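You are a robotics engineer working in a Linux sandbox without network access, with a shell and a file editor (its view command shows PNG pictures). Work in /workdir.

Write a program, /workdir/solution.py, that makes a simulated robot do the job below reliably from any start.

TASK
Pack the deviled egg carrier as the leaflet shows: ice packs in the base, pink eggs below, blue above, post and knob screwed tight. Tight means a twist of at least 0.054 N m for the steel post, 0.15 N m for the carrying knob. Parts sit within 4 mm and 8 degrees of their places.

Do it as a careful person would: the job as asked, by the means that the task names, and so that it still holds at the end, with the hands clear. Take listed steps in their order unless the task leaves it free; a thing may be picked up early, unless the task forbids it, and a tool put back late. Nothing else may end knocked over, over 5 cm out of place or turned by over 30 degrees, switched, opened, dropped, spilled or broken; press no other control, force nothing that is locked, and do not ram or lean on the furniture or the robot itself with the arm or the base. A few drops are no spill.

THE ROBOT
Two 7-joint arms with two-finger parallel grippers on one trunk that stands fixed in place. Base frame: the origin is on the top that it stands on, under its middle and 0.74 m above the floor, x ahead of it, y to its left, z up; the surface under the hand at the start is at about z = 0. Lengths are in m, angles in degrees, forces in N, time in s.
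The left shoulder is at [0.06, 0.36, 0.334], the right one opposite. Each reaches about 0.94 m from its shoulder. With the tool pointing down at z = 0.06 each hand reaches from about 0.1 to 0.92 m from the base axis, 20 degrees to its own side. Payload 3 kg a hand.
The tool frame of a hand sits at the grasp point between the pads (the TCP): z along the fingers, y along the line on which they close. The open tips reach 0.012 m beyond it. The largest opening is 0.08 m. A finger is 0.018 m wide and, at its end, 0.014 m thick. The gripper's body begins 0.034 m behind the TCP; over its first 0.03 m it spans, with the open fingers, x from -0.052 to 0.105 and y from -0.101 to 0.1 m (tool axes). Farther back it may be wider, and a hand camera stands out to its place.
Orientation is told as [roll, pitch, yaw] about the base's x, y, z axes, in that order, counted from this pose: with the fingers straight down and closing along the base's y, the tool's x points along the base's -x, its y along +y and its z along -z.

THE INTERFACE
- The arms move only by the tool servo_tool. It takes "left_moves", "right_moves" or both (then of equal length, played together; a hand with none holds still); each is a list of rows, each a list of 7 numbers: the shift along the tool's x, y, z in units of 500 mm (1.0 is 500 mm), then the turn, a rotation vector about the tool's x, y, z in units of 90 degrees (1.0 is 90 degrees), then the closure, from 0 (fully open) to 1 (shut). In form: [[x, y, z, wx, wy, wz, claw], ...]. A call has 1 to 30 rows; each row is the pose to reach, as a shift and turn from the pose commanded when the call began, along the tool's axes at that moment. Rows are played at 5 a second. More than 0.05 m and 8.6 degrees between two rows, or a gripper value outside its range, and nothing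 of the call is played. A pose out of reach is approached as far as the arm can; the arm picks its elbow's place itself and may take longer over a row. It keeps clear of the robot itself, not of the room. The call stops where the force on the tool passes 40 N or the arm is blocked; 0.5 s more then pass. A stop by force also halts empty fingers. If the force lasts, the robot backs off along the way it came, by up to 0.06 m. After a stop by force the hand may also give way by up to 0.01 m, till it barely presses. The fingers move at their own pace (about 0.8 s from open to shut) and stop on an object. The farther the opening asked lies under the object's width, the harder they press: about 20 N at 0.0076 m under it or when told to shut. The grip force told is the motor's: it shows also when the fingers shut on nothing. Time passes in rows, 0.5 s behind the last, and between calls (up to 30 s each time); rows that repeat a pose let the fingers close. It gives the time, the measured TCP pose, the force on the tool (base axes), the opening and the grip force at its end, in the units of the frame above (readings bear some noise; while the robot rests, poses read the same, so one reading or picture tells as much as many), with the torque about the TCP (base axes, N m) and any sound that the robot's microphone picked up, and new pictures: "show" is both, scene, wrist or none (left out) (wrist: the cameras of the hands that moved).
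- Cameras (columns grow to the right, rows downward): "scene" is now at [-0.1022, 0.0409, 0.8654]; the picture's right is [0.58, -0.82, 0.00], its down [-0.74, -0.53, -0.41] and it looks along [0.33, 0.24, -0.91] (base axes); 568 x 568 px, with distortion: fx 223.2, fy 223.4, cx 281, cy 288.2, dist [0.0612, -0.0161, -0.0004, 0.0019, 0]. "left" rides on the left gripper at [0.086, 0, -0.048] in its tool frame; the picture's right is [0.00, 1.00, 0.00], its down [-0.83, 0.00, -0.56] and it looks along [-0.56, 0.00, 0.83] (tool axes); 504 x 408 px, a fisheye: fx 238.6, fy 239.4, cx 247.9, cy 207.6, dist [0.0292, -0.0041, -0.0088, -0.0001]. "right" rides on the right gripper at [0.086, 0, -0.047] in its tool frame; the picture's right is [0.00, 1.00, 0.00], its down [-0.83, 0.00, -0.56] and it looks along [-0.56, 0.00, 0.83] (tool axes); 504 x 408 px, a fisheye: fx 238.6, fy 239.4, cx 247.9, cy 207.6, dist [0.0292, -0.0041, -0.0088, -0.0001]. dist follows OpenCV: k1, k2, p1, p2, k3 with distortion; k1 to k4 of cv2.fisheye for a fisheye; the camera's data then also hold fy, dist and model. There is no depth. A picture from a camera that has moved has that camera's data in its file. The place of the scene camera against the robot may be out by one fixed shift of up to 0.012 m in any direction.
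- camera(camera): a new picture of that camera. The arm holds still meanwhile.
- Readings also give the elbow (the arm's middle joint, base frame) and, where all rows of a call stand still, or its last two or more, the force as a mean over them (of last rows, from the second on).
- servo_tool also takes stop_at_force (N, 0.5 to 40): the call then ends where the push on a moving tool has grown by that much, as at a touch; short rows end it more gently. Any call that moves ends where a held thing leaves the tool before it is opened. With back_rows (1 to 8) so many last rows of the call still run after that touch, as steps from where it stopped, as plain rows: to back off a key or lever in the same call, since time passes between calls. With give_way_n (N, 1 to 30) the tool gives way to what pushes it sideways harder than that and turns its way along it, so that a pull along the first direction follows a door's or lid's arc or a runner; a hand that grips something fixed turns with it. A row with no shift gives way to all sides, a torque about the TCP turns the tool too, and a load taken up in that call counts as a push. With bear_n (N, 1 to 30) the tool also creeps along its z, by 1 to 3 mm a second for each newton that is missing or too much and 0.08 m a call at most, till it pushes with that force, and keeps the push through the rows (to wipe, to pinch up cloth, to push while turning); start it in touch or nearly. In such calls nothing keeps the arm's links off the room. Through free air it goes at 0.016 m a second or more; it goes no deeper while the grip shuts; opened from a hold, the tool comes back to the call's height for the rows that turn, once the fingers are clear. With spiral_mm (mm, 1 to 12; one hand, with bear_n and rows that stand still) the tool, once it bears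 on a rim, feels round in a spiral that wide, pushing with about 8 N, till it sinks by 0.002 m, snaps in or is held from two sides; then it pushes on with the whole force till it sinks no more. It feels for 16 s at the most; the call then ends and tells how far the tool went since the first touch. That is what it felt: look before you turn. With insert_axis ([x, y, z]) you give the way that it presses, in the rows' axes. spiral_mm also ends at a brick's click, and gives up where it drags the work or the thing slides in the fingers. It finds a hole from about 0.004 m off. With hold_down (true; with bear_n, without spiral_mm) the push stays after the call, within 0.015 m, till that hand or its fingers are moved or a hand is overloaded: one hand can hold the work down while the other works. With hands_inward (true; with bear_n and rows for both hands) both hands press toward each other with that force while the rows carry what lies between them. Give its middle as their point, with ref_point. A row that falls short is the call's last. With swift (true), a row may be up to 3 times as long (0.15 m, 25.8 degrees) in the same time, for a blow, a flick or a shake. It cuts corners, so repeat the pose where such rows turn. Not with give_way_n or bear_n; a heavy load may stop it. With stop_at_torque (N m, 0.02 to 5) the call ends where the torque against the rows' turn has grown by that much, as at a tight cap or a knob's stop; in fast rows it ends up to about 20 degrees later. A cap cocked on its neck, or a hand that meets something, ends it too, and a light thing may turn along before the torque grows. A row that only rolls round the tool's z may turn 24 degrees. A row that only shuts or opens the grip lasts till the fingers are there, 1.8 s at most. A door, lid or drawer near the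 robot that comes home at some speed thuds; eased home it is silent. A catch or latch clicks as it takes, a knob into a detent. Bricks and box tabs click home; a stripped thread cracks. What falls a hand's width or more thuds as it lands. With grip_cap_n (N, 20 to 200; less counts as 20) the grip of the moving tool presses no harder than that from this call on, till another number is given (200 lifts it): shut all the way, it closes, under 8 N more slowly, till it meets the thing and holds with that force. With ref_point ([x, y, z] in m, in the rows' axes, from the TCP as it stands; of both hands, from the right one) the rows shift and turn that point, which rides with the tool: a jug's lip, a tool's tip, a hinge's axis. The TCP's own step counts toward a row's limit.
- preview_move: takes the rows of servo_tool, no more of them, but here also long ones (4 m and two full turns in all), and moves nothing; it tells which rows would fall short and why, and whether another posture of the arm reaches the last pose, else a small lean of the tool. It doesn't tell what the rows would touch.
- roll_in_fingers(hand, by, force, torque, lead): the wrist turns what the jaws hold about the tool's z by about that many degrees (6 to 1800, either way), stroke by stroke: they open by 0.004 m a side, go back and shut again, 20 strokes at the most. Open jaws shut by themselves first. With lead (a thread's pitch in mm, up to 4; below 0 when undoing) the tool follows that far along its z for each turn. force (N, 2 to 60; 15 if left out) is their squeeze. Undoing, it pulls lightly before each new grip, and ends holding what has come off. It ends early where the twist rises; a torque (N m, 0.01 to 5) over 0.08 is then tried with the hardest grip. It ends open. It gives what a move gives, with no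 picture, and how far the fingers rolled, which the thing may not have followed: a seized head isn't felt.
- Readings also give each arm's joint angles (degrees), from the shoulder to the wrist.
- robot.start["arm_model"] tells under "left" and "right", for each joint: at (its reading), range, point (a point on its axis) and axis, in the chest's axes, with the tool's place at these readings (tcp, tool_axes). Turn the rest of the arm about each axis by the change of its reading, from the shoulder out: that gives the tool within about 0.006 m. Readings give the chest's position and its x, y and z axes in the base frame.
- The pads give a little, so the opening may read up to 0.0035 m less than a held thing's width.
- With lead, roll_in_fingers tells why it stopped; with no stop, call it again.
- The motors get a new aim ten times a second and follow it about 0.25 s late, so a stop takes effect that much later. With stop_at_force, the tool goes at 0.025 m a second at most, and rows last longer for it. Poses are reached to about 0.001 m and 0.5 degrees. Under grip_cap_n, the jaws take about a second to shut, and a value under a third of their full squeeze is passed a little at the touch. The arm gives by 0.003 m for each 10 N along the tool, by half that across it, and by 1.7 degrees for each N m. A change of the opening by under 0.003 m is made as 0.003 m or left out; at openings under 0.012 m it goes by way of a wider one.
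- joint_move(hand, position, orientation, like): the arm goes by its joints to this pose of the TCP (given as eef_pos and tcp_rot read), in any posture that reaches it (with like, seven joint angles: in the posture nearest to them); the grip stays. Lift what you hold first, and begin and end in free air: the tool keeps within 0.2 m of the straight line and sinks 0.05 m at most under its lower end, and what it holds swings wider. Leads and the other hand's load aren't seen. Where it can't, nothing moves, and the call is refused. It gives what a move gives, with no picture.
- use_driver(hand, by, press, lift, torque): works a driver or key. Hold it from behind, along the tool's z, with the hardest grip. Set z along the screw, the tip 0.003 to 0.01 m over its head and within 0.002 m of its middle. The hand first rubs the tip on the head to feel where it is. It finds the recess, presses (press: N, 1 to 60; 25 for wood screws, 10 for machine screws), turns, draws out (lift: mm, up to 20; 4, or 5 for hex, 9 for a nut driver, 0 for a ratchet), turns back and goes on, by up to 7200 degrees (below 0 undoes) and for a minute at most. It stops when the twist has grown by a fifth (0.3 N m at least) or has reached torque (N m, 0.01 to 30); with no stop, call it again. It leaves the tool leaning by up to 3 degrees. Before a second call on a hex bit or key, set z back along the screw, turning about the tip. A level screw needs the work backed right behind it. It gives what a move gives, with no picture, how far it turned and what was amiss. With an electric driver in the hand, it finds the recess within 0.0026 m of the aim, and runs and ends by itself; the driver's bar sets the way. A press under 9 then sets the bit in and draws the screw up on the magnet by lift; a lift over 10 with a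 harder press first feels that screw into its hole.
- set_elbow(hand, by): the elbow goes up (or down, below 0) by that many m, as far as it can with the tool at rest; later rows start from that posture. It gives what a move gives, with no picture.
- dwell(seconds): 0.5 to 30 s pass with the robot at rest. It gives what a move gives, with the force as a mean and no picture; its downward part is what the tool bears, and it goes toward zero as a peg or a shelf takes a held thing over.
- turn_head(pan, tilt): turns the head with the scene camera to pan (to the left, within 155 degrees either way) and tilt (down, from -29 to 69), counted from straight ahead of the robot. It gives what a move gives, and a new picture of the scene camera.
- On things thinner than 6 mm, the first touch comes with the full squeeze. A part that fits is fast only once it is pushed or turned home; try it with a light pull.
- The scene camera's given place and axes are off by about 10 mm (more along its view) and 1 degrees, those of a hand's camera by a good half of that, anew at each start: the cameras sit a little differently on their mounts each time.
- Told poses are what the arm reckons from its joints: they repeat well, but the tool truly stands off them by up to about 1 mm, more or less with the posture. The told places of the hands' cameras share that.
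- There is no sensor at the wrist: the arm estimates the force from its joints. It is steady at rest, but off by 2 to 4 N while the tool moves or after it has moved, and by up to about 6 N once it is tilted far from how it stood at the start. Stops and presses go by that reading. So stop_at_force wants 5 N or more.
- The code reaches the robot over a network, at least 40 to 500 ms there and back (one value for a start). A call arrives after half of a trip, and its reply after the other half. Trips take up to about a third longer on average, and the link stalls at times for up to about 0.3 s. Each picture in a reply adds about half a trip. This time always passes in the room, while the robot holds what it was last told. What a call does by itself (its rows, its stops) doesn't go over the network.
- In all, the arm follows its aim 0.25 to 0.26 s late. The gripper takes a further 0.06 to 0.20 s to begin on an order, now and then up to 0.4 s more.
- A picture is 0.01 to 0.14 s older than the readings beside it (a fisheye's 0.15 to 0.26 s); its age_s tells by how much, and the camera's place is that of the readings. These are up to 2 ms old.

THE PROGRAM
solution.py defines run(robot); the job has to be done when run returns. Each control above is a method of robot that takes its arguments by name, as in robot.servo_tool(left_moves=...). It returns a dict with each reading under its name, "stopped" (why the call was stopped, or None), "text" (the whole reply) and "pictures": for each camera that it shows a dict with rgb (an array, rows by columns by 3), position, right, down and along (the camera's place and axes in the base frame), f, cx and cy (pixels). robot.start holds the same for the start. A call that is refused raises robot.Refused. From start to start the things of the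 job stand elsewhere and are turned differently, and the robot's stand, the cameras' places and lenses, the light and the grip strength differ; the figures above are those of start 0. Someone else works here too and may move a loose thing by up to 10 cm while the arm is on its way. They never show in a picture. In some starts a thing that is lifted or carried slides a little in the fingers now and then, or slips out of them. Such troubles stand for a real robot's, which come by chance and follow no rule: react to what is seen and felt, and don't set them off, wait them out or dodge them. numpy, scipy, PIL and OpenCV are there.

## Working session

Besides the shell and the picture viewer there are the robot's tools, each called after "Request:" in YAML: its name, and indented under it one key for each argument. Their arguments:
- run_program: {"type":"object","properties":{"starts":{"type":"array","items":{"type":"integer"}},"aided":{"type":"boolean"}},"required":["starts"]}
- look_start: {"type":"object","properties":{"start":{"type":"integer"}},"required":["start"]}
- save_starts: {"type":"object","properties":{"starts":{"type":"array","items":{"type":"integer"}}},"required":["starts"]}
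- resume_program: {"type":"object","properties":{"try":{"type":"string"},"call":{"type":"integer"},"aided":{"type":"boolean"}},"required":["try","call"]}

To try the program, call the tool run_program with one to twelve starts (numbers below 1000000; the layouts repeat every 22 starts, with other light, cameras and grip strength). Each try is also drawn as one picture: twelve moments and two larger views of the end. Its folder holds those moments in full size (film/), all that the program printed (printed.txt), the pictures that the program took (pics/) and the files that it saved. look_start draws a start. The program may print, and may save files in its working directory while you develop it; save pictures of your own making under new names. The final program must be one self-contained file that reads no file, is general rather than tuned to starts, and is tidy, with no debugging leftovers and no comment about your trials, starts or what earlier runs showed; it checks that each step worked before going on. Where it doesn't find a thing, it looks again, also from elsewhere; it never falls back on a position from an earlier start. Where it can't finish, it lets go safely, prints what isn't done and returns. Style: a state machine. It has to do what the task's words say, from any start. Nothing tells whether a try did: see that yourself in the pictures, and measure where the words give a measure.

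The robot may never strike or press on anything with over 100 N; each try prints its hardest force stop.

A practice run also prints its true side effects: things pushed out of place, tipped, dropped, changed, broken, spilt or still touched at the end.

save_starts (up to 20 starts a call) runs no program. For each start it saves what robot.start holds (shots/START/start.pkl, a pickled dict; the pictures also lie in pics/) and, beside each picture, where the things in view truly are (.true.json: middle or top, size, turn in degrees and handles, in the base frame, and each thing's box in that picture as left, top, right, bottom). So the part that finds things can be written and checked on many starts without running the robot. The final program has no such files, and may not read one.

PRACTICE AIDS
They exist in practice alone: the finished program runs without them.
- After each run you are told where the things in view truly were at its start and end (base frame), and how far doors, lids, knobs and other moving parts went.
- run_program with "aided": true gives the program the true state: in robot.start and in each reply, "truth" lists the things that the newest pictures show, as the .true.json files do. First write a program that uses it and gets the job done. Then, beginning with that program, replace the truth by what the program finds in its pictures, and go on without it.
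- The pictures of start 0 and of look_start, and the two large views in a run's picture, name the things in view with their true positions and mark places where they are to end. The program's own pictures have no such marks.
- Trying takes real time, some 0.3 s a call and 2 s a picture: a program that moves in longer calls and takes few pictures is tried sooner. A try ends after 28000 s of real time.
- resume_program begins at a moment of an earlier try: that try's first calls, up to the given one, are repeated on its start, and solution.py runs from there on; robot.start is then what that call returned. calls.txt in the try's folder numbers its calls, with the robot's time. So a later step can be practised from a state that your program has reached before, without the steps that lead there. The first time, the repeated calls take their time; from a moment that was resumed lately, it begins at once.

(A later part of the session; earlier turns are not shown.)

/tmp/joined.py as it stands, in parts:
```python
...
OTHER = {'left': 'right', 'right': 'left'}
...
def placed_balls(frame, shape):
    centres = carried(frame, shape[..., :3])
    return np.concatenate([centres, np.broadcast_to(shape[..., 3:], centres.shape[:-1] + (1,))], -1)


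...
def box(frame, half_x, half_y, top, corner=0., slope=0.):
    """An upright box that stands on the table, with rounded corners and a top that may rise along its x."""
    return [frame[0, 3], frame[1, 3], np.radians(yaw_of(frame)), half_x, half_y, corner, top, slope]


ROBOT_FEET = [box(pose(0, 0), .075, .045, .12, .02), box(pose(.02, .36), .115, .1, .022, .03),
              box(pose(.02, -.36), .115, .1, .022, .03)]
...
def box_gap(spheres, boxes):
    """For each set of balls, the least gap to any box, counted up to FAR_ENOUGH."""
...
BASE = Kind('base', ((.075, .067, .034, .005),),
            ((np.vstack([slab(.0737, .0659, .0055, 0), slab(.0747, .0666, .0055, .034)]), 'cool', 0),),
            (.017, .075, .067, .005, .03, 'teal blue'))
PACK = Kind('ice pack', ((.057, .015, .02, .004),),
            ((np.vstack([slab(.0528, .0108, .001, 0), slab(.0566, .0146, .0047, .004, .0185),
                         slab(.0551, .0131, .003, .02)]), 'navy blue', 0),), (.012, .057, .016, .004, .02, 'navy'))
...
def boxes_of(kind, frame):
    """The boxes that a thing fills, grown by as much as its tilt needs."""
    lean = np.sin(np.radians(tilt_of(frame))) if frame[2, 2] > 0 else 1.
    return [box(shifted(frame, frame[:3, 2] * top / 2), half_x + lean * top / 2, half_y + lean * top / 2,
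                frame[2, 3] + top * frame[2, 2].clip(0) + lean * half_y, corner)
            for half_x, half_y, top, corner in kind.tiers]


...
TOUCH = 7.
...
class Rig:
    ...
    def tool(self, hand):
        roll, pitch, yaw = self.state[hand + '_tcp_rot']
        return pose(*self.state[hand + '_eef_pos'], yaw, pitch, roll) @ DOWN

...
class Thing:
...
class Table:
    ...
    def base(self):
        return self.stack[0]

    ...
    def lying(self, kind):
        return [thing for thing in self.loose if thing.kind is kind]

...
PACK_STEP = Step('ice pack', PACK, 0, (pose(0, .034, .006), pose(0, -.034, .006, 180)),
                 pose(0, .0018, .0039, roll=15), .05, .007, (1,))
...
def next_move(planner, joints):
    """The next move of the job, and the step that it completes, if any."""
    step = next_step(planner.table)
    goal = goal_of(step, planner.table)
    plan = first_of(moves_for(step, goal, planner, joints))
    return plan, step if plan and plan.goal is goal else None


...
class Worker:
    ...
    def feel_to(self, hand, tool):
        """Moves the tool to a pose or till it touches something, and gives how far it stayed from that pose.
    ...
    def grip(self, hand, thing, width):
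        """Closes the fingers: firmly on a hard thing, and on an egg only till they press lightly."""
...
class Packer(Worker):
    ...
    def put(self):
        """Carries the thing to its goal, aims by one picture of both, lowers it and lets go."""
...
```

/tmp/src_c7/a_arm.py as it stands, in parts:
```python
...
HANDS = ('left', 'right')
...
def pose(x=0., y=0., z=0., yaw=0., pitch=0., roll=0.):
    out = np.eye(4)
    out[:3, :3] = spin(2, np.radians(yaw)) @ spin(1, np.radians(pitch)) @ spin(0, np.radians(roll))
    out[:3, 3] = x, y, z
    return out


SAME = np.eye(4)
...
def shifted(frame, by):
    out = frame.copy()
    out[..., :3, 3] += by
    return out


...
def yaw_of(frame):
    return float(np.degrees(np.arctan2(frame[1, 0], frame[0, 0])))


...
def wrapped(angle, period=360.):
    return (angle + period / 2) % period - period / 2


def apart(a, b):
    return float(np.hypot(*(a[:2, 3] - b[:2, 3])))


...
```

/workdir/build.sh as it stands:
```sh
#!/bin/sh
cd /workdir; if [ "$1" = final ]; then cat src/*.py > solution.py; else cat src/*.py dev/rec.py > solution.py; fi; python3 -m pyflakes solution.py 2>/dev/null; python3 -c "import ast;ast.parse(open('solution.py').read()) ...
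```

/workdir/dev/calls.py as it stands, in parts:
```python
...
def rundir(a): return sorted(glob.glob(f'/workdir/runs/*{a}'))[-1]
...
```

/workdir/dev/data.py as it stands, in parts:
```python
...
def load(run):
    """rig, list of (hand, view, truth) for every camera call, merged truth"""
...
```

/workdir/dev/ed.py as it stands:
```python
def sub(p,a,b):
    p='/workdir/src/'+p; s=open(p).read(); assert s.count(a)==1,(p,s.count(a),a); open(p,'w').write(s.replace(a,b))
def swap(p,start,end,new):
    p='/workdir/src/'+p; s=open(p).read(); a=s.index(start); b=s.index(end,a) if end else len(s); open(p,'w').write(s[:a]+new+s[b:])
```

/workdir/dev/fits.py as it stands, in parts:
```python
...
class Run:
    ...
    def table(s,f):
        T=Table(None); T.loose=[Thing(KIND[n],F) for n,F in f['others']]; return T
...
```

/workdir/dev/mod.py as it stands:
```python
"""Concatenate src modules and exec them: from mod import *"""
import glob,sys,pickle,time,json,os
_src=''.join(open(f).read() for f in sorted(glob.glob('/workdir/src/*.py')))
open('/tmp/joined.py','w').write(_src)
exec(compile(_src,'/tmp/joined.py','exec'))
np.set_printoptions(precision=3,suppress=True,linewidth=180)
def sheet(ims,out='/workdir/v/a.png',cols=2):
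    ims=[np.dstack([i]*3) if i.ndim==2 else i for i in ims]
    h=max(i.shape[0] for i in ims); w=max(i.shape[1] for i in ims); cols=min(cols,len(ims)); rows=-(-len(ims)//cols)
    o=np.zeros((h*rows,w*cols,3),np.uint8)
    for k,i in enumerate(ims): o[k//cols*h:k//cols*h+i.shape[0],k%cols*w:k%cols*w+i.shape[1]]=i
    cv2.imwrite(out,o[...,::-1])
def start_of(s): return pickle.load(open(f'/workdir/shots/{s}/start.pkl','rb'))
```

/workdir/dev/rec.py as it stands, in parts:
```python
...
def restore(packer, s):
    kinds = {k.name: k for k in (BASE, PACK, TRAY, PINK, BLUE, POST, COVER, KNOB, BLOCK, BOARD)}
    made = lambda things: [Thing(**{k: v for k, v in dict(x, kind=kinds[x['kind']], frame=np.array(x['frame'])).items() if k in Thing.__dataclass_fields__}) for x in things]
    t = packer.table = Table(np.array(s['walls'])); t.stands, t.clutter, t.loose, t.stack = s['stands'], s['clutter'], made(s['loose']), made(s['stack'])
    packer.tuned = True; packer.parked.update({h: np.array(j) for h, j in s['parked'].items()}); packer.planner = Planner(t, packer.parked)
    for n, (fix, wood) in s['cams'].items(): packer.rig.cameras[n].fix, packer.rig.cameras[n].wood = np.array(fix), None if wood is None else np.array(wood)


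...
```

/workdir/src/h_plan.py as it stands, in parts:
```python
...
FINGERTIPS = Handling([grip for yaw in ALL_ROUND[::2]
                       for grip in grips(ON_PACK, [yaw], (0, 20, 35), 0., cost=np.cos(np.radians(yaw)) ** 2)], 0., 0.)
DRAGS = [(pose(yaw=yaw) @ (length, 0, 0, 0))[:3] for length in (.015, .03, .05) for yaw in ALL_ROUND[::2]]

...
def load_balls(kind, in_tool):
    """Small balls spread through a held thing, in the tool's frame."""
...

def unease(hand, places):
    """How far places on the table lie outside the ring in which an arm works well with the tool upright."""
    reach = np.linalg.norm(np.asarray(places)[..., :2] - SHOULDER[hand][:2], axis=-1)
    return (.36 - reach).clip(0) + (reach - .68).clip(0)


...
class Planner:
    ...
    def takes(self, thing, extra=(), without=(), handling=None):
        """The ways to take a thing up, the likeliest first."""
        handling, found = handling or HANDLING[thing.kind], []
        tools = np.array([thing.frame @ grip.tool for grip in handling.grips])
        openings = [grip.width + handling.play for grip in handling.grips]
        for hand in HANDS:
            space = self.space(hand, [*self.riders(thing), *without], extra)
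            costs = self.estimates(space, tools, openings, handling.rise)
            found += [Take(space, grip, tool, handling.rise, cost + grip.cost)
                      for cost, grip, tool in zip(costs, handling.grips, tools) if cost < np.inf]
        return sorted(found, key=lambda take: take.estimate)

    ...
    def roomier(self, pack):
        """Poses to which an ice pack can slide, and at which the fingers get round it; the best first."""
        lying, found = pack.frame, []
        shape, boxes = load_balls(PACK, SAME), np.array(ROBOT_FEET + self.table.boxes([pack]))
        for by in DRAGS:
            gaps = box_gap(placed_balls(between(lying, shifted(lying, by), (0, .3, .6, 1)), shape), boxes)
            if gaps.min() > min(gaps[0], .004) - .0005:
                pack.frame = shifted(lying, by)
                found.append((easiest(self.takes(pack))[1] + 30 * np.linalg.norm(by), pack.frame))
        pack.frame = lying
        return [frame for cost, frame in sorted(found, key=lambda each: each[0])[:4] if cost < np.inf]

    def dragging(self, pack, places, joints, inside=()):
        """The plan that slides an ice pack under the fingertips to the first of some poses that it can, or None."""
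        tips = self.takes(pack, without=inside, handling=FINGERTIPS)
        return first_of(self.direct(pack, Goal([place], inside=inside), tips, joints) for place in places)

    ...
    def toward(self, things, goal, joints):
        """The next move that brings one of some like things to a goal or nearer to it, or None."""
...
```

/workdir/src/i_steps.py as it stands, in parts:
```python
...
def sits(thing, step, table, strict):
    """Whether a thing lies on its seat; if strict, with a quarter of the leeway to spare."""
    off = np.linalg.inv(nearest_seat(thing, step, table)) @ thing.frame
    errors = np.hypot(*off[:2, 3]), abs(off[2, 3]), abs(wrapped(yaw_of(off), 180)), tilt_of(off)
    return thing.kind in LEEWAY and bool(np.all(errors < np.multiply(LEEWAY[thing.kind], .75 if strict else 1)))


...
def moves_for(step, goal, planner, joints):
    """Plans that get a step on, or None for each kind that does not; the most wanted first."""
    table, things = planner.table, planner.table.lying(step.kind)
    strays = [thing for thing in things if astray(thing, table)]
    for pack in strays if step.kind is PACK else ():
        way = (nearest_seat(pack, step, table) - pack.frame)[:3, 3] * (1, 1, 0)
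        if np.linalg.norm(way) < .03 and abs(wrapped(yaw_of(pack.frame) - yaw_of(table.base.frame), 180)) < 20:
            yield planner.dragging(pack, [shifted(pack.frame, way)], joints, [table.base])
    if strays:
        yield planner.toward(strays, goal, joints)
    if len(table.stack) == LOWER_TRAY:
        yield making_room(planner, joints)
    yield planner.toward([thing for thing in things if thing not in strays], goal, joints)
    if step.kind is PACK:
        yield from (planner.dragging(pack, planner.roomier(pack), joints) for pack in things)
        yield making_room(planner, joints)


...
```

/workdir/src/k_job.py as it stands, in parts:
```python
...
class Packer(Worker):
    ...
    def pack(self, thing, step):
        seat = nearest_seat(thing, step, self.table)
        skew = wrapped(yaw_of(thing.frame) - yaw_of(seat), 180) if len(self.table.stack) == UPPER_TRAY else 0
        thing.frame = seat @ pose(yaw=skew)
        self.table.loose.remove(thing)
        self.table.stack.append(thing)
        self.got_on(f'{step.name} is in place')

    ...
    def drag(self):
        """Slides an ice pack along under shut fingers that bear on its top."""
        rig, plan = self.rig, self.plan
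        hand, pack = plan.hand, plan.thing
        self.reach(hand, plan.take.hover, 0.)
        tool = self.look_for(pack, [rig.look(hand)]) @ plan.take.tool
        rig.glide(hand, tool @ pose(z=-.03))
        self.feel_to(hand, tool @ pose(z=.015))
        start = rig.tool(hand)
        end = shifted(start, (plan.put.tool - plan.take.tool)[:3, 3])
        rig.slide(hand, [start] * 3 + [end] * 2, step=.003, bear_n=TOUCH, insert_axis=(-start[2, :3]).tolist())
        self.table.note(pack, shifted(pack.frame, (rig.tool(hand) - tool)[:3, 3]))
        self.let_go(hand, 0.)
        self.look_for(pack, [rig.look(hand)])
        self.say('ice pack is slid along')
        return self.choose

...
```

```bash
cd /workdir && python3 - <<'E'
import sys; sys.path.insert(0,'dev')
from ed import *
sub('k_job.py','''        self.feel_to(hand, tool @ pose(z=.015))
''','''        self.feel_to(hand, tool @ pose(z=.003))
''')
sub('k_job.py','''[start] * 3 + [end] * 2, step=.003, bear_n=TOUCH''','''[start] * 4 + [end] * 2, step=.002, bear_n=TOUCH''')
sub('h_plan.py','for length in (.015, .03, .05) for yaw','for length in (.015, .03, .045) for yaw')
sub('h_plan.py','''def unease(hand, places):''','''def rim_of(base):
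    """The walls and the boss of the base, between which the fingers can reach for an ice pack."""
    half_x, half_y, top, _ = BASE.tiers[0]
    walls = [box(base.frame @ pose(yaw=yaw) @ pose(out - .0015), .0015, wide, top)
             for yaw, (out, wide) in zip(range(0, 360, 90), [(half_x, half_y), (half_y, half_x)] * 2)]
    return walls + [box(base.frame, .008, .008, top, .008)]


def unease(hand, places):''')
sub('h_plan.py','''        openings = [grip.width + handling.play for grip in handling.grips]
        for hand in HANDS:
''','''        openings = [grip.width + handling.play for grip in handling.grips]
        if thing.kind is PACK:
            extra, without = [*extra, *rim_of(self.table.base)], [*without, self.table.base]
        for hand in HANDS:
''')
sub('h_plan.py','''        lying, found = pack.frame, []
        shape, boxes = load_balls(PACK, SAME), np.array(ROBOT_FEET + self.table.boxes([pack]))
''','''        lying, found, base = pack.frame, [], self.table.base
        shape, boxes = load_balls(PACK, SAME), np.array(ROBOT_FEET + rim_of(base) + self.table.boxes([pack, base]))
''')
sub('h_plan.py','''    def dragging(self, pack, places, joints, inside=()):
        """The plan that slides an ice pack under the fingertips to the first of some poses that it can, or None."""
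        tips = self.takes(pack, without=inside, handling=FINGERTIPS)
''','''    def dragging(self, pack, places, joints):
        """The plan that slides an ice pack under the fingertips to the first of some poses that it can, or None."""
        tips = self.takes(pack, handling=FINGERTIPS)
        inside = self.table.stack[:1] if apart(pack.frame, self.table.base.frame) < .07 else ()
''')
sub('i_steps.py','''        if np.linalg.norm(way) < .03 and abs(wrapped(yaw_of(pack.frame) - yaw_of(table.base.frame), 180)) < 20:
            yield planner.dragging(pack, [shifted(pack.frame, way)], joints, [table.base])
''','''        slid = Thing(PACK, shifted(pack.frame, way))
        if np.linalg.norm(way) < .03 and sits(slid, step, table, strict=True):
            yield planner.dragging(pack, [slid.frame], joints)
''')
sub('i_steps.py','''    if strays:
        yield planner.toward(strays, goal, joints)
''','''    if strays:
        yield planner.toward(strays, goal, joints)
    if step.kind is PACK:
        yield from (planner.dragging(pack, planner.roomier(pack), joints) for pack in strays)
''')
sub('i_steps.py','''        yield from (planner.dragging(pack, planner.roomier(pack), joints) for pack in things)
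''','''        yield from (planner.dragging(pack, planner.roomier(pack), joints) for pack in things if pack not in strays)
''')
E
./build.sh; cat dev/t_stuck.py; cat dev/data.py | head -30; sed -n 95,209p src/a_arm.py
```

```text
2383 solution.py
import sys; sys.path.insert(0,'/workdir/dev')
from t_job import *
def cases():
    for n in range(22):
        for n,loose,stack,i in pickle.load(open(f'/workdir/worlds/stuck{n}.pkl','rb')):
            tb=world(n); tb.loose=[Thing(BYNAME[k],F) for k,F in loose]; tb.stack=[Thing(BYNAME[k],F) for k,F in stack]; yield n,tb,tb.loose[i]
if __name__=='__main__':
    ims=[]
    for k,(n,tb,th) in enumerate(cases()):
        im=picture(tb,boxes_of(th.kind,th.frame)); xs,ys=np.arange(0,tb.walls[0],CELL),np.arange(-.35,tb.walls[1],CELL)
        r,c=int((xs[-1]-th.frame[0,3])/CELL),int((ys[-1]-th.frame[1,3])/CELL)
        im=np.pad(im,((75,75),(75,75),(0,0)))[r:r+150,c:c+150].copy(); cv2.putText(im,f'{k} w{n} {th.kind.name[:5]}',(2,12),0,.4,(0,255,0)); ims.append(np.pad(im,((1,1),(1,1),(0,0))))
    sheet(ims,cols=10); print(len(ims))
import sys; sys.path.insert(0,'/workdir/dev')
from mod import *
class Fake:
    Refused=Exception
    def __init__(s,start): s.start=start
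def load(run):
    """rig, list of (hand, view, truth) for every camera call, merged truth"""
    log=pickle.load(open(f'/workdir/runs/{run}/log.pkl','rb')); rig=Rig(Fake(log[0][2])); out=[]; T={}
    first=[rig.view_of(h,log[0][2]['pictures'][h]) for h in HANDS]
    for name,k,r in log:
        if isinstance(r,str): continue
        rig.state.update(r)
        if name=='camera':
            v=rig.view_of(k['camera'],r['pictures'][k['camera']]); v.hand=k['camera']; v.truth=r.get('truth'); v.tool=rig.tool(v.hand) if v.hand in HANDS else None; v.t=rig.state['time']; out.append(v)
            for t in r.get('truth') or []: T[(t['name'],tuple(np.round(t['centre'],2)))]=t
    return rig,first,out,list(T.values())
RUNS=sorted(os.path.basename(os.path.dirname(f)) for f in glob.glob('/workdir/runs/02[456]*/log.pkl'))
def ready(run):
    rig,first,V,T=load(run); f=f'/workdir/runs/{run}/fix.pkl'; S=[v for v in V if v.tool[2,3]>.24]
    if not os.path.exists(f):
        calibrate(S,shared_details(S)); pickle.dump({h:rig.cameras[h].fix for h in HANDS},open(f,'wb'))
    for h,x in pickle.load(open(f,'rb')).items(): rig.cameras[h].fix=x
    for v in V+first: v.aim()
    learn_wood(S)
    return rig,S,[v for v in V if v.tool[2,3]<=.24],T
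KINDS={'carrier base':BASE,'ice pack':PACK,'egg tray':TRAY,'pink deviled egg':PINK,'blue deviled egg':BLUE,'steel post':POST,'clear cover':COVER,'carrying knob':KNOB,'wooden block':BLOCK,'serving board':BOARD}
def tpose(t): return pose(*t['centre'][:2],t['foot_top_z'][0],t['yaw'])
def overlay(v,pieces,F,scale=4,pad=14,size=380):
    P=[outline(v,carried(F,p))[0] for p,*_ in pieces]; uv=v.project(np.vstack(P)); lo=uv.min(0)-pad; hi=uv.max(0)+pad; scale=size/(hi-lo).max(); c=(lo+hi)/2
    M=np.array([[scale,0,size/2-c[0]*scale],[0,scale,size/2-c[1]*scale]]); im=cv2.warpAffine(v.rgb,M,(size,size),flags=cv2.INTER_CUBIC)
JOINT_LOW = np.array([-164., -99, -164, 6, -164, -33, -209])
JOINT_HIGH = np.array([164., 99, 164, 174, 164, 179, 119])
JOINT_SPARE = np.array([10., 6, 10, 3, 5, 4, 14])
LINK = np.array([[0, 0, 0], [0, 0, 0], [0, 0, .316], [.0825, 0, 0], [-.0825, 0, .384], [0, 0, 0], [-.088, 0, 0]])
TOOL_LENGTH = .207


def link_frames(hand, joints):
    """Frames of the seven links and of the tool, for any array of postures."""
    angles = np.radians(np.asarray(joints, float) * JOINT_SIGN[hand])
    frames = np.zeros(angles.shape[:-1] + (8, 4, 4))
    frames[..., 3, 3] = 1
    axes, place = np.eye(3), SHOULDER[hand]
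    for j in range(7):
        place = place + axes @ LINK[j]
        axes = axes @ spin(1 if j % 2 else 2, angles[..., j])
        frames[..., j, :3, :3], frames[..., j, :3, 3] = axes, place
    frames[..., 7, :3, :3], frames[..., 7, :3, 3] = axes, place + axes[..., 2] * TOOL_LENGTH
    return frames


def tool_at(hand, joints):
    return link_frames(hand, joints)[..., 7, :, :]


def postures(hand, tool, last_joint=None):
    """All postures that reach a tool pose with room to the joint limits, in closed form over the last joint."""
    if last_joint is None:
        last_joint = np.arange(JOINT_LOW[6] + JOINT_SPARE[6], JOINT_HIGH[6] - JOINT_SPARE[6], 3.)
    a7 = np.radians(last_joint * JOINT_SIGN[hand][6])
    wrist_axes = tool[:3, :3] @ spin(2, -a7)
    reach = tool[:3, 3] - tool[:3, 2] * TOOL_LENGTH - wrist_axes @ LINK[6] - SHOULDER[hand]
    upper, fore = np.linalg.norm(LINK[2] + LINK[3]), np.linalg.norm(LINK[4])
    bend = np.arctan2(LINK[3, 0], LINK[2, 2]) + np.arctan2(LINK[3, 0], LINK[4, 2])
    found = []
    with np.errstate(invalid='ignore'):
        a4 = np.pi + bend - np.arccos((upper ** 2 + fore ** 2 - (reach ** 2).sum(1)) / (2 * upper * fore))
        in_fore = (LINK[2] + LINK[3]) @ spin(1, a4) + LINK[4]
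        in_wrist = np.einsum('nji,nj->ni', wrist_axes, reach)
        side = np.sign(in_fore[:, 0])
        for flip in (1, -1):
            a6 = (np.arctan2(-in_wrist[:, 0], in_wrist[:, 2])
                  + flip * np.arccos(in_fore[:, 2] / np.hypot(in_wrist[:, 0], in_wrist[:, 2])))
            turned = np.einsum('nij,nj->ni', spin(1, a6), in_wrist)
            a5 = np.arctan2(-turned[:, 1] * side, turned[:, 0] * side)
            axes = wrist_axes @ spin(1, -a6) @ spin(2, -a5) @ spin(1, -a4)
            for lean in (1, -1):
                a1 = np.arctan2(lean * axes[:, 1, 2], lean * axes[:, 0, 2])
                a2 = lean * np.arccos(np.clip(axes[:, 2, 2], -1, 1))
                a3 = np.arctan2(lean * axes[:, 2, 1], -lean * axes[:, 2, 0])
                found.append(np.stack([a1, a2, a3, a4, a5, a6, a7], 1))
        joints = np.degrees(np.vstack(found)) * JOINT_SIGN[hand]
        joints[:, 5] = (joints[:, 5] + 90) % 360 - 90
        return joints[((joints >= JOINT_LOW + JOINT_SPARE) & (joints <= JOINT_HIGH - JOINT_SPARE)).all(1)]


def strain(joints):
    """How awkward postures are: 0 for an upright, unwound arm that is far from its limits."""
    joints = np.asarray(joints)
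    room = np.minimum(joints - JOINT_LOW, JOINT_HIGH - joints) / JOINT_SPARE
    return ((np.abs(joints[..., 2]) + np.abs(joints[..., 4])) / 100 + np.abs(joints[..., 6]) / 600
            + (np.clip(2.5 - room, 0, None) ** 2).sum(-1) / 4)


def balls(start, end, count, radius):
    return np.column_stack([np.linspace(start, end, count), np.full(count, radius)])


LINK_BALLS = {
    0: balls((0, -.05, -.06), (0, -.05, -.06), 1, .06),
    1: np.vstack([balls((0, -.075, 0), (0, .075, 0), 3, .06), balls((0, 0, .07), (0, 0, .19), 3, .06)]),
    2: np.vstack([balls((0, 0, -.09), (0, 0, -.04), 2, .06), balls((.04, .04, -.025), (.0825, .07, 0), 2, .062)]),
    3: np.vstack([balls((0, 0, 0), (0, -.07, 0), 2, .062), balls((-.05, -.035, .035), (-.0825, 0, .11), 3, .06)]),
    4: np.vstack([balls((0, 0, -.22), (0, .04, -.17), 2, .056), balls((0, .075, -.13), (0, .09, -.06), 3, .036),
                  balls((0, .02, 0), (0, .082, 0), 2, .053)]),
    5: np.vstack([balls((-.04, 0, 0), (-.088, 0, .02), 2, .053), balls((-.088, 0, -.04), (-.088, 0, 0), 2, .05)]),
}
HAND_BALLS = np.vstack([
    balls((-.009, -.09, -.047), (-.009, .09, -.047), 13, .012), balls((.009, -.09, -.047), (.009, .09, -.047), 13, .012),
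    balls((0, -.073, -.072), (0, .073, -.072), 7, .031), balls((0, -.073, -.098), (0, .073, -.098), 5, .031),
    balls((-.04, -.007, -.056), (-.04, .007, -.056), 2, .013), balls((-.035, 0, -.075), (.05, 0, -.09), 4, .02),
    balls((.085, 0, -.062), (.097, 0, -.068), 2, .017), balls((.075, 0, -.085), (.095, 0, -.085), 2, .018),
    balls((0, 0, -.135), (0, 0, -.135), 1, .046), balls((0, -.072, -.135), (0, .072, -.135), 5, .026)])
TRUNK_BALLS = np.vstack([balls((0, 0, .1), (-.1, 0, .87), 16, .035), balls((-.1, 0, .88), (-.1, 0, .88), 1, .07)]
                        + [balls((.06, y, .06), (.06, y, .12), 2, .075) for y in (-.36, .36)]
                        + [balls((.06, y, .17), (.06, y, .26), 4, .06) for y in (-.36, .36)])


def finger_balls(opening):
    one = np.vstack([balls((-.003, .007, .005), (.003, .007, .005), 2, .0072),
                     balls((-.003, .007, -.005), (.003, .007, -.005), 2, .0072),
                     balls((0, .011, -.014), (0, .017, -.026), 2, .0105)]) + (0, opening / 2, 0, 0)
    return np.vstack([one, one * (1, -1, 1, 1)])


def placed_balls(frame, shape):
    centres = carried(frame, shape[..., :3])
    return np.concatenate([centres, np.broadcast_to(shape[..., 3:], centres.shape[:-1] + (1,))], -1)


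def arm_balls(hand, frames, links=tuple(LINK_BALLS)):
    """Balls that fill an arm's links. The left arm is the mirror image of the right one."""
    mirror = (1, JOINT_SIGN[hand][0], 1, 1)
    return np.concatenate([placed_balls(frames[..., link, :, :], LINK_BALLS[link] * mirror) for link in links], -2)


def whole_arm(hand, joints):
    frames = link_frames(hand, joints)
    return np.vstack([arm_balls(hand, frames), placed_balls(frames[7], np.vstack([HAND_BALLS, finger_balls(.08)]))])


def ball_gap(these, those):
    """For each set of moving balls, the least gap to one set of fixed balls."""
    gaps = (cdist(these[..., :3].reshape(-1, 3), those[:, :3]) - those[:, 3]).min(1).reshape(these.shape[:-1])
    return (gaps - these[..., 3]).min(-1)
```

```bash
cd /workdir && cat > dev/t_inbase.py <<'E'
"""packs at random places inside the base: what the planner makes of them"""
import sys; sys.path.insert(0,'/workdir/dev')
from fits import *
import mod, time
exec(open('/workdir/dev/rec.py').read())
class P: pass
def packer_of(run,k):
    R=pickle.load(open(rundir(run)+'/dev.pkl','rb')); s=[m for t,m in R['marks'] if len(m['stack'])==k][-1]
    p=P(); p.parked={}; p.rig=P(); p.rig.cameras={n:P() for n in ('left','right','scene')}; restore(p,s); return p
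dice=np.random.default_rng(int(sys.argv[1]))
for run in sys.argv[2:]:
  for trial in range(6):
    k=1+trial%2; p=packer_of(run,k); tb=p.table; base=tb.base.frame; pack=tb.lying(PACK)[0]
    rim=np.array(rim_of(tb.base)+[b for t in tb.stack[1:] for b in boxes_of(PACK,t.frame)])
    while True:
        F=base@pose(dice.uniform(-.03,.03),dice.uniform(-.05,.05),.012,dice.normal(0,25))
        if box_gap(placed_balls(F,load_balls(PACK,SAME)),rim)>-.001: break
    pack.frame=F; off=np.linalg.inv(base)@F; out=f'{run} k{k} {(off[:2,3]*1000).round()} yaw {yaw_of(off):.0f}:'; t0=time.time()
    for _ in range(4):
        if sits(pack,PACK_STEP,tb,True): out+=' SITS'; break
        plan,step=next_move(p.planner,p.parked)
        if not plan: out+=' NONE'; break
        if plan.thing is not pack: out+=' OTHER '+plan.thing.kind.name; break
        if step: out+=f' TAKE {plan.cost:.1f}'; break
        pack.frame=plan.put.tool@np.linalg.inv(plan.grip.tool); out+=' drag' if not plan.grip.width else ' aside'
    print(out,f'{time.time()-t0:.0f}s',flush=True)
E
timeout 500 python3 dev/t_inbase.py 0 049_start358 049_start381 049_start405 049_start428
```

```text
049_start358 k1 [  8. -23.] yaw 16: OTHER ice pack 0s
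049_start358 k2 [-12.  -8.] yaw -3: drag SITS 0s
049_start358 k1 [  7. -12.] yaw -19: OTHER ice pack 0s
049_start358 k2 [ 11. -11.] yaw -4: drag SITS 0s
049_start358 k1 [13.  3.] yaw 9: OTHER ice pack 0s
049_start358 k2 [-10. -35.] yaw 11: drag TAKE 1.6 0s
049_start381 k1 [14. 43.] yaw 42: aside OTHER ice pack 2s
049_start381 k2 [-11. -31.] yaw 15: drag TAKE 0.8 0s
049_start381 k1 [ 28. -43.] yaw -12: OTHER ice pack 0s
049_start381 k2 [ -0. -34.] yaw 17: drag TAKE 1.0 0s
049_start381 k1 [-11.  21.] yaw 25: aside OTHER ice pack 2s
049_start381 k2 [ 14. -22.] yaw -12: TAKE 1.5 0s
049_start405 k1 [-10. -32.] yaw 9: drag TAKE 2.4 0s
049_start405 k2 [ -8. -17.] yaw 8: TAKE 0.8 0s
049_start405 k1 [  3. -28.] yaw 16: TAKE 1.0 0s
049_start405 k2 [ -1. -24.] yaw -9: TAKE 0.8 0s
049_start405 k1 [ -6. -27.] yaw -24: TAKE 1.3 0s
049_start405 k2 [ 26. -41.] yaw 2: drag SITS 0s
049_start428 k1 [14.  2.] yaw -28: aside OTHER ice pack 2s
049_start428 k2 [-13. -27.] yaw -23: TAKE 4.3 0s
049_start428 k1 [10.  3.] yaw 27: OTHER ice pack 0s
049_start428 k2 [-27. -30.] yaw -3: drag SITS 0s
049_start428 k1 [11.  6.] yaw -6: OTHER ice pack 0s
049_start428 k2 [  0. -32.] yaw 18: drag aside TAKE 2.5 5s
```

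```bash
cd /workdir && ./build.sh
```

```text
2383 solution.py
```

Request:
run_program:
  starts: [334,499,522,549,557,586,613,641]

```text
start 334: the program ran to its end; ended at 1002 s after 461 calls; force stops 0; side effects: none; picture: runs/052_start334/film.png
truly, at the start (base frame, m): carrier base middle [0.299, 0.429, 0.017], turned -89.0 degrees; ice pack middle [0.416, 0.44, 0.01], turned -94.0 degrees; ice pack middle [0.485, 0.416, 0.01], turned -93.0 degrees; egg tray middle [0.28, 0.229, 0.021], turned -84.0 degrees; pink deviled egg middle [0.158, 0.643, 0.019], turned -118.0 degrees; pink deviled egg middle [0.082, 0.666, 0.016], turned 28.0 degrees; pink deviled egg middle [0.339, 0.574, 0.026], turned -88.0 degrees; pink deviled egg middle [0.376, 0.782, 0.016], turned -124.0 degrees; egg tray middle [0.435, 0.265, 0.021], turned -90.0 degrees; blue deviled egg middle [0.176, 0.549, 0.026], turned -33.0 degrees; blue deviled egg middle [0.265, 0.781, 0.016], turned 58.0 degrees; blue deviled egg middle [0.39, 0.663, 0.026], turned -40.0 degrees; blue deviled egg middle [0.405, 0.572, 0.026], turned -95.0 degrees; clear cover middle [0.514, 0.027, 0.054], turned -159.0 degrees; steel post middle [0.177, 0.043, 0.066], turned -119.0 degrees; carrying knob middle [0.167, 0.208, 0.017], turned -66.0 degrees
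truly, at the end (base frame, m): carrier base middle [0.409, 0.45, 0.017], turned -93.0 degrees; egg tray middle [0.41, 0.45, 0.091], turned -92.0 degrees; pink deviled egg middle [0.445, 0.411, 0.046], turned 91.0 degrees; pink deviled egg middle [0.372, 0.413, 0.046], turned 87.0 degrees; egg tray middle [0.409, 0.45, 0.049], turned -92.0 degrees; blue deviled egg middle [0.445, 0.409, 0.088], turned -91.0 degrees; blue deviled egg middle [0.375, 0.49, 0.088], turned 87.0 degrees; blue deviled egg middle [0.448, 0.487, 0.088], turned -92.0 degrees; blue deviled egg middle [0.372, 0.412, 0.088], turned 88.0 degrees; clear cover middle [0.41, 0.45, 0.077], turned -93.0 degrees; carrying knob middle [0.409, 0.45, 0.147], turned -170.0 degrees
 1002 s  the carrier is packed
calls 462 real 1404 cpu 48 MB 278

start 499: the program ran to its end; ended at 1076 s after 503 calls; force stops 0; side effects: none; picture: runs/052_start499/film.png
truly, at the start (base frame, m): carrier base middle [0.286, 0.542, 0.017], turned -92.0 degrees; ice pack middle [0.413, 0.533, 0.01], turned -102.0 degrees; ice pack middle [0.478, 0.564, 0.01], turned -90.0 degrees; egg tray middle [0.256, 0.36, 0.021], turned -78.0 degrees; pink deviled egg middle [0.125, 0.537, 0.016], turned 5.0 degrees; pink deviled egg middle [0.172, 0.776, 0.016], turned -28.0 degrees; pink deviled egg middle [0.38, 0.745, 0.026], turned -145.0 degrees; pink deviled egg middle [0.455, 0.885, 0.016], turned -144.0 degrees; egg tray middle [0.441, 0.358, 0.021], turned -88.0 degrees; blue deviled egg middle [0.169, 0.621, 0.016], turned 88.0 degrees; blue deviled egg middle [0.304, 0.899, 0.016], turned 89.0 degrees; blue deviled egg middle [0.238, 0.666, 0.026], turned 3.0 degrees; blue deviled egg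 middle [0.455, 0.682, 0.026], turned -93.0 degrees; clear cover middle [0.426, 0.159, 0.054], turned 1.0 degrees; steel post middle [0.286, 0.127, 0.066], turned -58.0 degrees; carrying knob middle [0.205, 0.189, 0.017], turned -160.0 degrees
truly, at the end (base frame, m): carrier base middle [0.372, 0.552, 0.017], turned -96.0 degrees; egg tray middle [0.372, 0.552, 0.091], turned -96.0 degrees; pink deviled egg middle [0.403, 0.51, 0.046], turned -96.0 degrees; pink deviled egg middle [0.332, 0.518, 0.046], turned -95.0 degrees; pink deviled egg middle [0.411, 0.587, 0.046], turned -98.0 degrees; egg tray middle [0.371, 0.552, 0.049], turned -96.0 degrees; blue deviled egg middle [0.404, 0.51, 0.088], turned -97.0 degrees; blue deviled egg middle [0.34, 0.594, 0.088], turned 85.0 degrees; blue deviled egg middle [0.412, 0.587, 0.088], turned -93.0 degrees; blue deviled egg middle [0.332, 0.517, 0.088], turned -97.0 degrees; clear cover middle [0.372, 0.553, 0.077], turned 84.0 degrees; carrying knob middle [0.372, 0.552, 0.147], turned 131.0 degrees
  136 s  trouble in take: the fingers did not close on the ice pack
 1076 s  the carrier is packed
calls 504 real 1532 cpu 65 MB 567

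start 522: the program ran to its end; ended at 1236 s after 540 calls; force stops 0; side effects: none; picture: runs/052_start522/film.png
truly, at the start (base frame, m): carrier base middle [0.283, 0.443, 0.017], turned -89.0 degrees; ice pack middle [0.421, 0.399, 0.01], turned -93.0 degrees; ice pack middle [0.48, 0.463, 0.01], turned -89.0 degrees; egg tray middle [0.224, 0.257, 0.021], turned -52.0 degrees; pink deviled egg middle [0.474, 0.759, 0.016], turned 107.0 degrees; pink deviled egg middle [0.148, 0.527, 0.016], turned -58.0 degrees; pink deviled egg middle [0.208, 0.779, 0.016], turned -135.0 degrees; pink deviled egg middle [0.451, 0.667, 0.026], turned -94.0 degrees; egg tray middle [0.428, 0.241, 0.021], turned -84.0 degrees; blue deviled egg middle [0.244, 0.569, 0.026], turned -53.0 degrees; blue deviled egg middle [0.477, 0.588, 0.026], turned 40.0 degrees; blue deviled egg middle [0.376, 0.569, 0.026], turned -72.0 degrees; blue deviled egg middle [0.134, 0.638, 0.016], turned -96.0 degrees; clear cover middle [0.547, 0.046, 0.054], turned -109.0 degrees; steel post middle [0.273, 0.117, 0.066], turned -80.0 degrees; carrying knob middle [0.138, 0.049, 0.017], turned -123.0 degrees
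truly, at the end (base frame, m): carrier base middle [0.41, 0.452, 0.017], turned -92.0 degrees; egg tray middle [0.41, 0.451, 0.091], turned -91.0 degrees; pink deviled egg middle [0.372, 0.414, 0.046], turned 89.0 degrees; pink deviled egg middle [0.445, 0.413, 0.046], turned 89.0 degrees; egg tray middle [0.41, 0.452, 0.049], turned -91.0 degrees; blue deviled egg middle [0.372, 0.414, 0.088], turned -92.0 degrees; blue deviled egg middle [0.374, 0.491, 0.088], turned 86.0 degrees; blue deviled egg middle [0.445, 0.412, 0.088], turned 90.0 degrees; blue deviled egg middle [0.446, 0.489, 0.088], turned -92.0 degrees; clear cover middle [0.409, 0.452, 0.077], turned -92.0 degrees; carrying knob middle [0.41, 0.452, 0.147], turned -75.0 degrees
  278 s  trouble in press: an ice pack stays caught on an edge
  790 s  trouble in put: the tray is not where it was
 1236 s  the carrier is packed
calls 541 real 1696 cpu 59 MB 523

start 549: the program ran to its end; ended at 1058 s after 504 calls; force stops 0; side effects: none; picture: runs/052_start549/film.png
truly, at the start (base frame, m): carrier base middle [0.257, 0.092, 0.017], turned -86.0 degrees; ice pack middle [0.368, 0.108, 0.01], turned -91.0 degrees; ice pack middle [0.433, 0.101, 0.01], turned -92.0 degrees; egg tray middle [0.186, -0.079, 0.021], turned -85.0 degrees; pink deviled egg middle [0.3, 0.307, 0.026], turned 57.0 degrees; pink deviled egg middle [0.271, 0.229, 0.026], turned -100.0 degrees; pink deviled egg middle [0.337, 0.227, 0.026], turned -88.0 degrees; pink deviled egg middle [0.513, 0.327, 0.016], turned -98.0 degrees; egg tray middle [0.372, -0.091, 0.021], turned -85.0 degrees; blue deviled egg middle [0.098, 0.159, 0.016], turned 35.0 degrees; blue deviled egg middle [0.414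, 0.408, 0.016], turned -20.0 degrees; blue deviled egg middle [0.403, 0.226, 0.026], turned -95.0 degrees; clear cover middle [0.345, -0.307, 0.054], turned -80.0 degrees; steel post middle [0.144, -0.213, 0.066], turned -86.0 degrees; carrying knob middle [0.488, -0.201, 0.017], turned -166.0 degrees; leaflet middle [0.571, 0.052, 0.133], turned -92.0 degrees
truly, at the end (base frame, m): carrier base middle [0.245, 0.086, 0.017], turned -91.0 degrees; egg tray middle [0.245, 0.085, 0.049], turned -91.0 degrees; pink deviled egg middle [0.28, 0.045, 0.046], turned 89.0 degrees; pink deviled egg middle [0.209, 0.047, 0.046], turned 90.0 degrees; egg tray middle [0.245, 0.086, 0.091], turned -91.0 degrees; blue deviled egg middle [0.208, 0.047, 0.088], turned -91.0 degrees; blue deviled egg middle [0.279, 0.046, 0.088], turned -91.0 degrees; blue deviled egg middle [0.282, 0.124, 0.088], turned -92.0 degrees; blue deviled egg middle [0.209, 0.125, 0.088], turned -91.0 degrees; clear cover middle [0.245, 0.086, 0.077], turned -91.0 degrees; steel post middle [0.245, 0.086, 0.082], turned -90.0 degrees; carrying knob middle [0.245, 0.086, 0.147], turned 88.0 degrees
  261 s  trouble in check: the lower tray is not seen in its place
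 1058 s  the carrier is packed
calls 505 real 1589 cpu 54 MB 246

start 557: the program ran to its end; ended at 1242 s after 637 calls; force stops 0; side effects: none; picture: runs/052_start557/film.png
truly, at the start (base frame, m): carrier base middle [0.297, 0.145, 0.017], turned -90.0 degrees; ice pack middle [0.136, 0.121, 0.01], turned 32.0 degrees; ice pack middle [0.475, 0.148, 0.01], turned -88.0 degrees; egg tray middle [0.27, -0.036, 0.021], turned -86.0 degrees; pink deviled egg middle [0.411, 0.097, 0.016], turned 150.0 degrees; pink deviled egg middle [0.418, 0.242, 0.019], turned 6.0 degrees; pink deviled egg middle [0.311, 0.497, 0.016], turned -133.0 degrees; pink deviled egg middle [0.423, 0.519, 0.016], turned -119.0 degrees; egg tray middle [0.434, -0.041, 0.021], turned -83.0 degrees; blue deviled egg middle [0.153, 0.248, 0.016], turned 28.0 degrees; blue deviled egg middle [0.293, 0.307, 0.026], turned -98.0 degrees; blue deviled egg middle [0.414, 0.383, 0.026], turned 115.0 degrees; blue deviled egg middle [0.235, 0.401, 0.026], turned -61.0 degrees; clear cover middle [0.403, -0.255, 0.054], turned -176.0 degrees; steel post middle [0.263, -0.17, 0.066], turned -89.0 degrees; carrying knob middle [0.154, -0.162, 0.017], turned 121.0 degrees
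truly, at the end (base frame, m): carrier base middle [0.294, 0.147, 0.017], turned -92.0 degrees; egg tray middle [0.294, 0.147, 0.049], turned -91.0 degrees; pink deviled egg middle [0.33, 0.107, 0.046], turned 88.0 degrees; pink deviled egg middle [0.257, 0.109, 0.046], turned 89.0 degrees; egg tray middle [0.294, 0.146, 0.091], turned -91.0 degrees; blue deviled egg middle [0.259, 0.187, 0.088], turned 89.0 degrees; blue deviled egg middle [0.257, 0.109, 0.088], turned 89.0 degrees; blue deviled egg middle [0.33, 0.185, 0.088], turned 87.0 degrees; blue deviled egg middle [0.329, 0.106, 0.088], turned -91.0 degrees; clear cover middle [0.295, 0.146, 0.077], turned -91.0 degrees; steel post middle [0.294, 0.147, 0.082], turned -31.0 degrees; carrying knob middle [0.294, 0.147, 0.147], turned -31.0 degrees
   98 s  trouble in take: the fingers did not close on the ice pack
  162 s  trouble in take: the ice pack has slipped out of the fingers
  569 s  trouble in take: the post has slipped out of the fingers
 1242 s  the carrier is packed
calls 638 real 1784 cpu 72 MB 284

start 586: the program ran to its end; ended at 1206 s after 521 calls; force stops 0; side effects: none; picture: runs/052_start586/film.png
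truly, at the start (base frame, m): carrier base middle [0.307, 0.429, 0.017], turned -92.0 degrees; ice pack middle [0.412, 0.435, 0.01], turned -94.0 degrees; ice pack middle [0.476, 0.458, 0.01], turned -102.0 degrees; egg tray middle [0.276, 0.249, 0.021], turned -93.0 degrees; pink deviled egg middle [0.2, 0.756, 0.016], turned -4.0 degrees; pink deviled egg middle [0.173, 0.439, 0.016], turned 153.0 degrees; pink deviled egg middle [0.337, 0.808, 0.016], turned 29.0 degrees; pink deviled egg middle [0.453, 0.754, 0.016], turned 111.0 degrees; egg tray middle [0.438, 0.257, 0.021], turned -92.0 degrees; blue deviled egg middle [0.299, 0.588, 0.026], turned 56.0 degrees; blue deviled egg middle [0.087, 0.506, 0.016], turned 34.0 degrees; blue deviled egg middle [0.166, 0.611, 0.016], turned -108.0 degrees; blue deviled egg middle [0.42, 0.562, 0.026], turned -176.0 degrees; clear cover middle [0.424, 0.035, 0.054], turned 123.0 degrees; steel post middle [0.248, 0.125, 0.066], turned -72.0 degrees; carrying knob middle [0.072, 0.173, 0.017], turned -46.0 degrees
truly, at the end (base frame, m): carrier base middle [0.419, 0.43, 0.017], turned -91.0 degrees; egg tray middle [0.419, 0.43, 0.049], turned -91.0 degrees; pink deviled egg middle [0.456, 0.469, 0.046], turned -91.0 degrees; pink deviled egg middle [0.456, 0.391, 0.046], turned 90.0 degrees; pink deviled egg middle [0.383, 0.392, 0.046], turned -92.0 degrees; egg tray middle [0.42, 0.43, 0.091], turned -92.0 degrees; blue deviled egg middle [0.385, 0.471, 0.088], turned 89.0 degrees; blue deviled egg middle [0.455, 0.39, 0.088], turned -90.0 degrees; blue deviled egg middle [0.458, 0.467, 0.088], turned -92.0 degrees; blue deviled egg middle [0.383, 0.391, 0.088], turned -91.0 degrees; clear cover middle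 [0.42, 0.43, 0.077], turned 89.0 degrees; carrying knob middle [0.419, 0.43, 0.147], turned 13.0 degrees
  442 s  trouble in put: the pink egg has slipped out of the fingers
 1206 s  the carrier is packed
calls 522 real 1606 cpu 53 MB 309

start 613: the program ran to its end; ended at 1156 s after 603 calls; force stops 0; side effects: none; picture: runs/052_start613/film.png
truly, at the start (base frame, m): carrier base middle [0.275, 0.463, 0.017], turned 91.0 degrees; ice pack middle [0.39, 0.453, 0.01], turned -86.0 degrees; ice pack middle [0.488, 0.409, 0.01], turned -74.0 degrees; egg tray middle [0.234, 0.243, 0.021], turned 32.0 degrees; pink deviled egg middle [0.253, 0.667, 0.026], turned -84.0 degrees; pink deviled egg middle [0.331, 0.629, 0.026], turned 55.0 degrees; pink deviled egg middle [0.135, 0.611, 0.016], turned 78.0 degrees; pink deviled egg middle [0.13, 0.769, 0.016], turned -142.0 degrees; egg tray middle [0.436, 0.244, 0.021], turned -106.0 degrees; blue deviled egg middle [0.38, 0.757, 0.016], turned 160.0 degrees; blue deviled egg middle [0.469, 0.559, 0.026], turned -44.0 degrees; blue deviled egg middle [0.413, 0.656, 0.026], turned -1.0 degrees; blue deviled egg middle [0.544, 0.721, 0.016], turned 175.0 degrees; clear cover middle [0.447, 0.042, 0.054], turned -23.0 degrees; steel post middle [0.275, 0.089, 0.066], turned -117.0 degrees; carrying knob middle [0.089, 0.134, 0.017], turned -79.0 degrees
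truly, at the end (base frame, m): carrier base middle [0.421, 0.432, 0.017], turned 87.0 degrees; egg tray middle [0.421, 0.432, 0.091], turned 86.0 degrees; pink deviled egg middle [0.46, 0.469, 0.046], turned -94.0 degrees; pink deviled egg middle [0.383, 0.396, 0.046], turned 87.0 degrees; pink deviled egg middle [0.454, 0.391, 0.046], turned 90.0 degrees; egg tray middle [0.421, 0.432, 0.049], turned -93.0 degrees; blue deviled egg middle [0.454, 0.39, 0.088], turned -91.0 degrees; blue deviled egg middle [0.383, 0.395, 0.088], turned 86.0 degrees; blue deviled egg middle [0.387, 0.473, 0.088], turned -95.0 degrees; blue deviled egg middle [0.459, 0.468, 0.088], turned 88.0 degrees; clear cover middle [0.422, 0.433, 0.077], turned 87.0 degrees; carrying knob middle [0.421, 0.432, 0.147], turned -46.0 degrees
  330 s  trouble in put: the pink egg has slipped out of the fingers
  684 s  trouble in put: the blue egg has slipped out of the fingers
 1156 s  the carrier is packed
calls 604 real 1774 cpu 61 MB 295

start 641: the program ran to its end; ended at 1118 s after 582 calls; force stops 0; side effects: none; picture: runs/052_start641/film.png
truly, at the start (base frame, m): carrier base middle [0.297, 0.445, 0.017], turned -90.0 degrees; ice pack middle [0.413, 0.447, 0.01], turned -98.0 degrees; ice pack middle [0.47, 0.442, 0.01], turned -93.0 degrees; egg tray middle [0.201, 0.255, 0.021], turned -88.0 degrees; pink deviled egg middle [0.151, 0.564, 0.016], turned -144.0 degrees; pink deviled egg middle [0.179, 0.471, 0.016], turned -16.0 degrees; pink deviled egg middle [0.187, 0.755, 0.016], turned 133.0 degrees; pink deviled egg middle [0.467, 0.716, 0.018], turned 7.0 degrees; egg tray middle [0.384, 0.275, 0.021], turned -90.0 degrees; blue deviled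 egg middle [0.416, 0.786, 0.016], turned 85.0 degrees; blue deviled egg middle [0.39, 0.648, 0.026], turned 86.0 degrees; blue deviled egg middle [0.14, 0.657, 0.016], turned 12.0 degrees; blue deviled egg middle [0.44, 0.535, 0.018], turned 180.0 degrees; clear cover middle [0.417, 0.056, 0.054], turned 168.0 degrees; steel post middle [0.146, 0.062, 0.066], turned -127.0 degrees; carrying knob middle [0.175, 0.141, 0.017], turned 169.0 degrees
truly, at the end (base frame, m): carrier base middle [0.408, 0.461, 0.017], turned -95.0 degrees; egg tray middle [0.408, 0.461, 0.091], turned -95.0 degrees; pink deviled egg middle [0.441, 0.42, 0.046], turned -94.0 degrees; pink deviled egg middle [0.369, 0.426, 0.046], turned -96.0 degrees; egg tray middle [0.408, 0.461, 0.049], turned -94.0 degrees; blue deviled egg middle [0.44, 0.42, 0.088], turned 85.0 degrees; blue deviled egg middle [0.375, 0.503, 0.088], turned 86.0 degrees; blue deviled egg middle [0.37, 0.425, 0.088], turned -95.0 degrees; blue deviled egg middle [0.447, 0.496, 0.088], turned 86.0 degrees; clear cover middle [0.408, 0.461, 0.077], turned -95.0 degrees; carrying knob middle [0.408, 0.461, 0.147], turned 176.0 degrees
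  124 s  trouble in take: the fingers did not close on the ice pack
  404 s  trouble in check: the pink egg does not sit right
  434 s  trouble in take: the pink egg has slipped out of the fingers
 1118 s  the carrier is packed
calls 583 real 1624 cpu 67 MB 552
```

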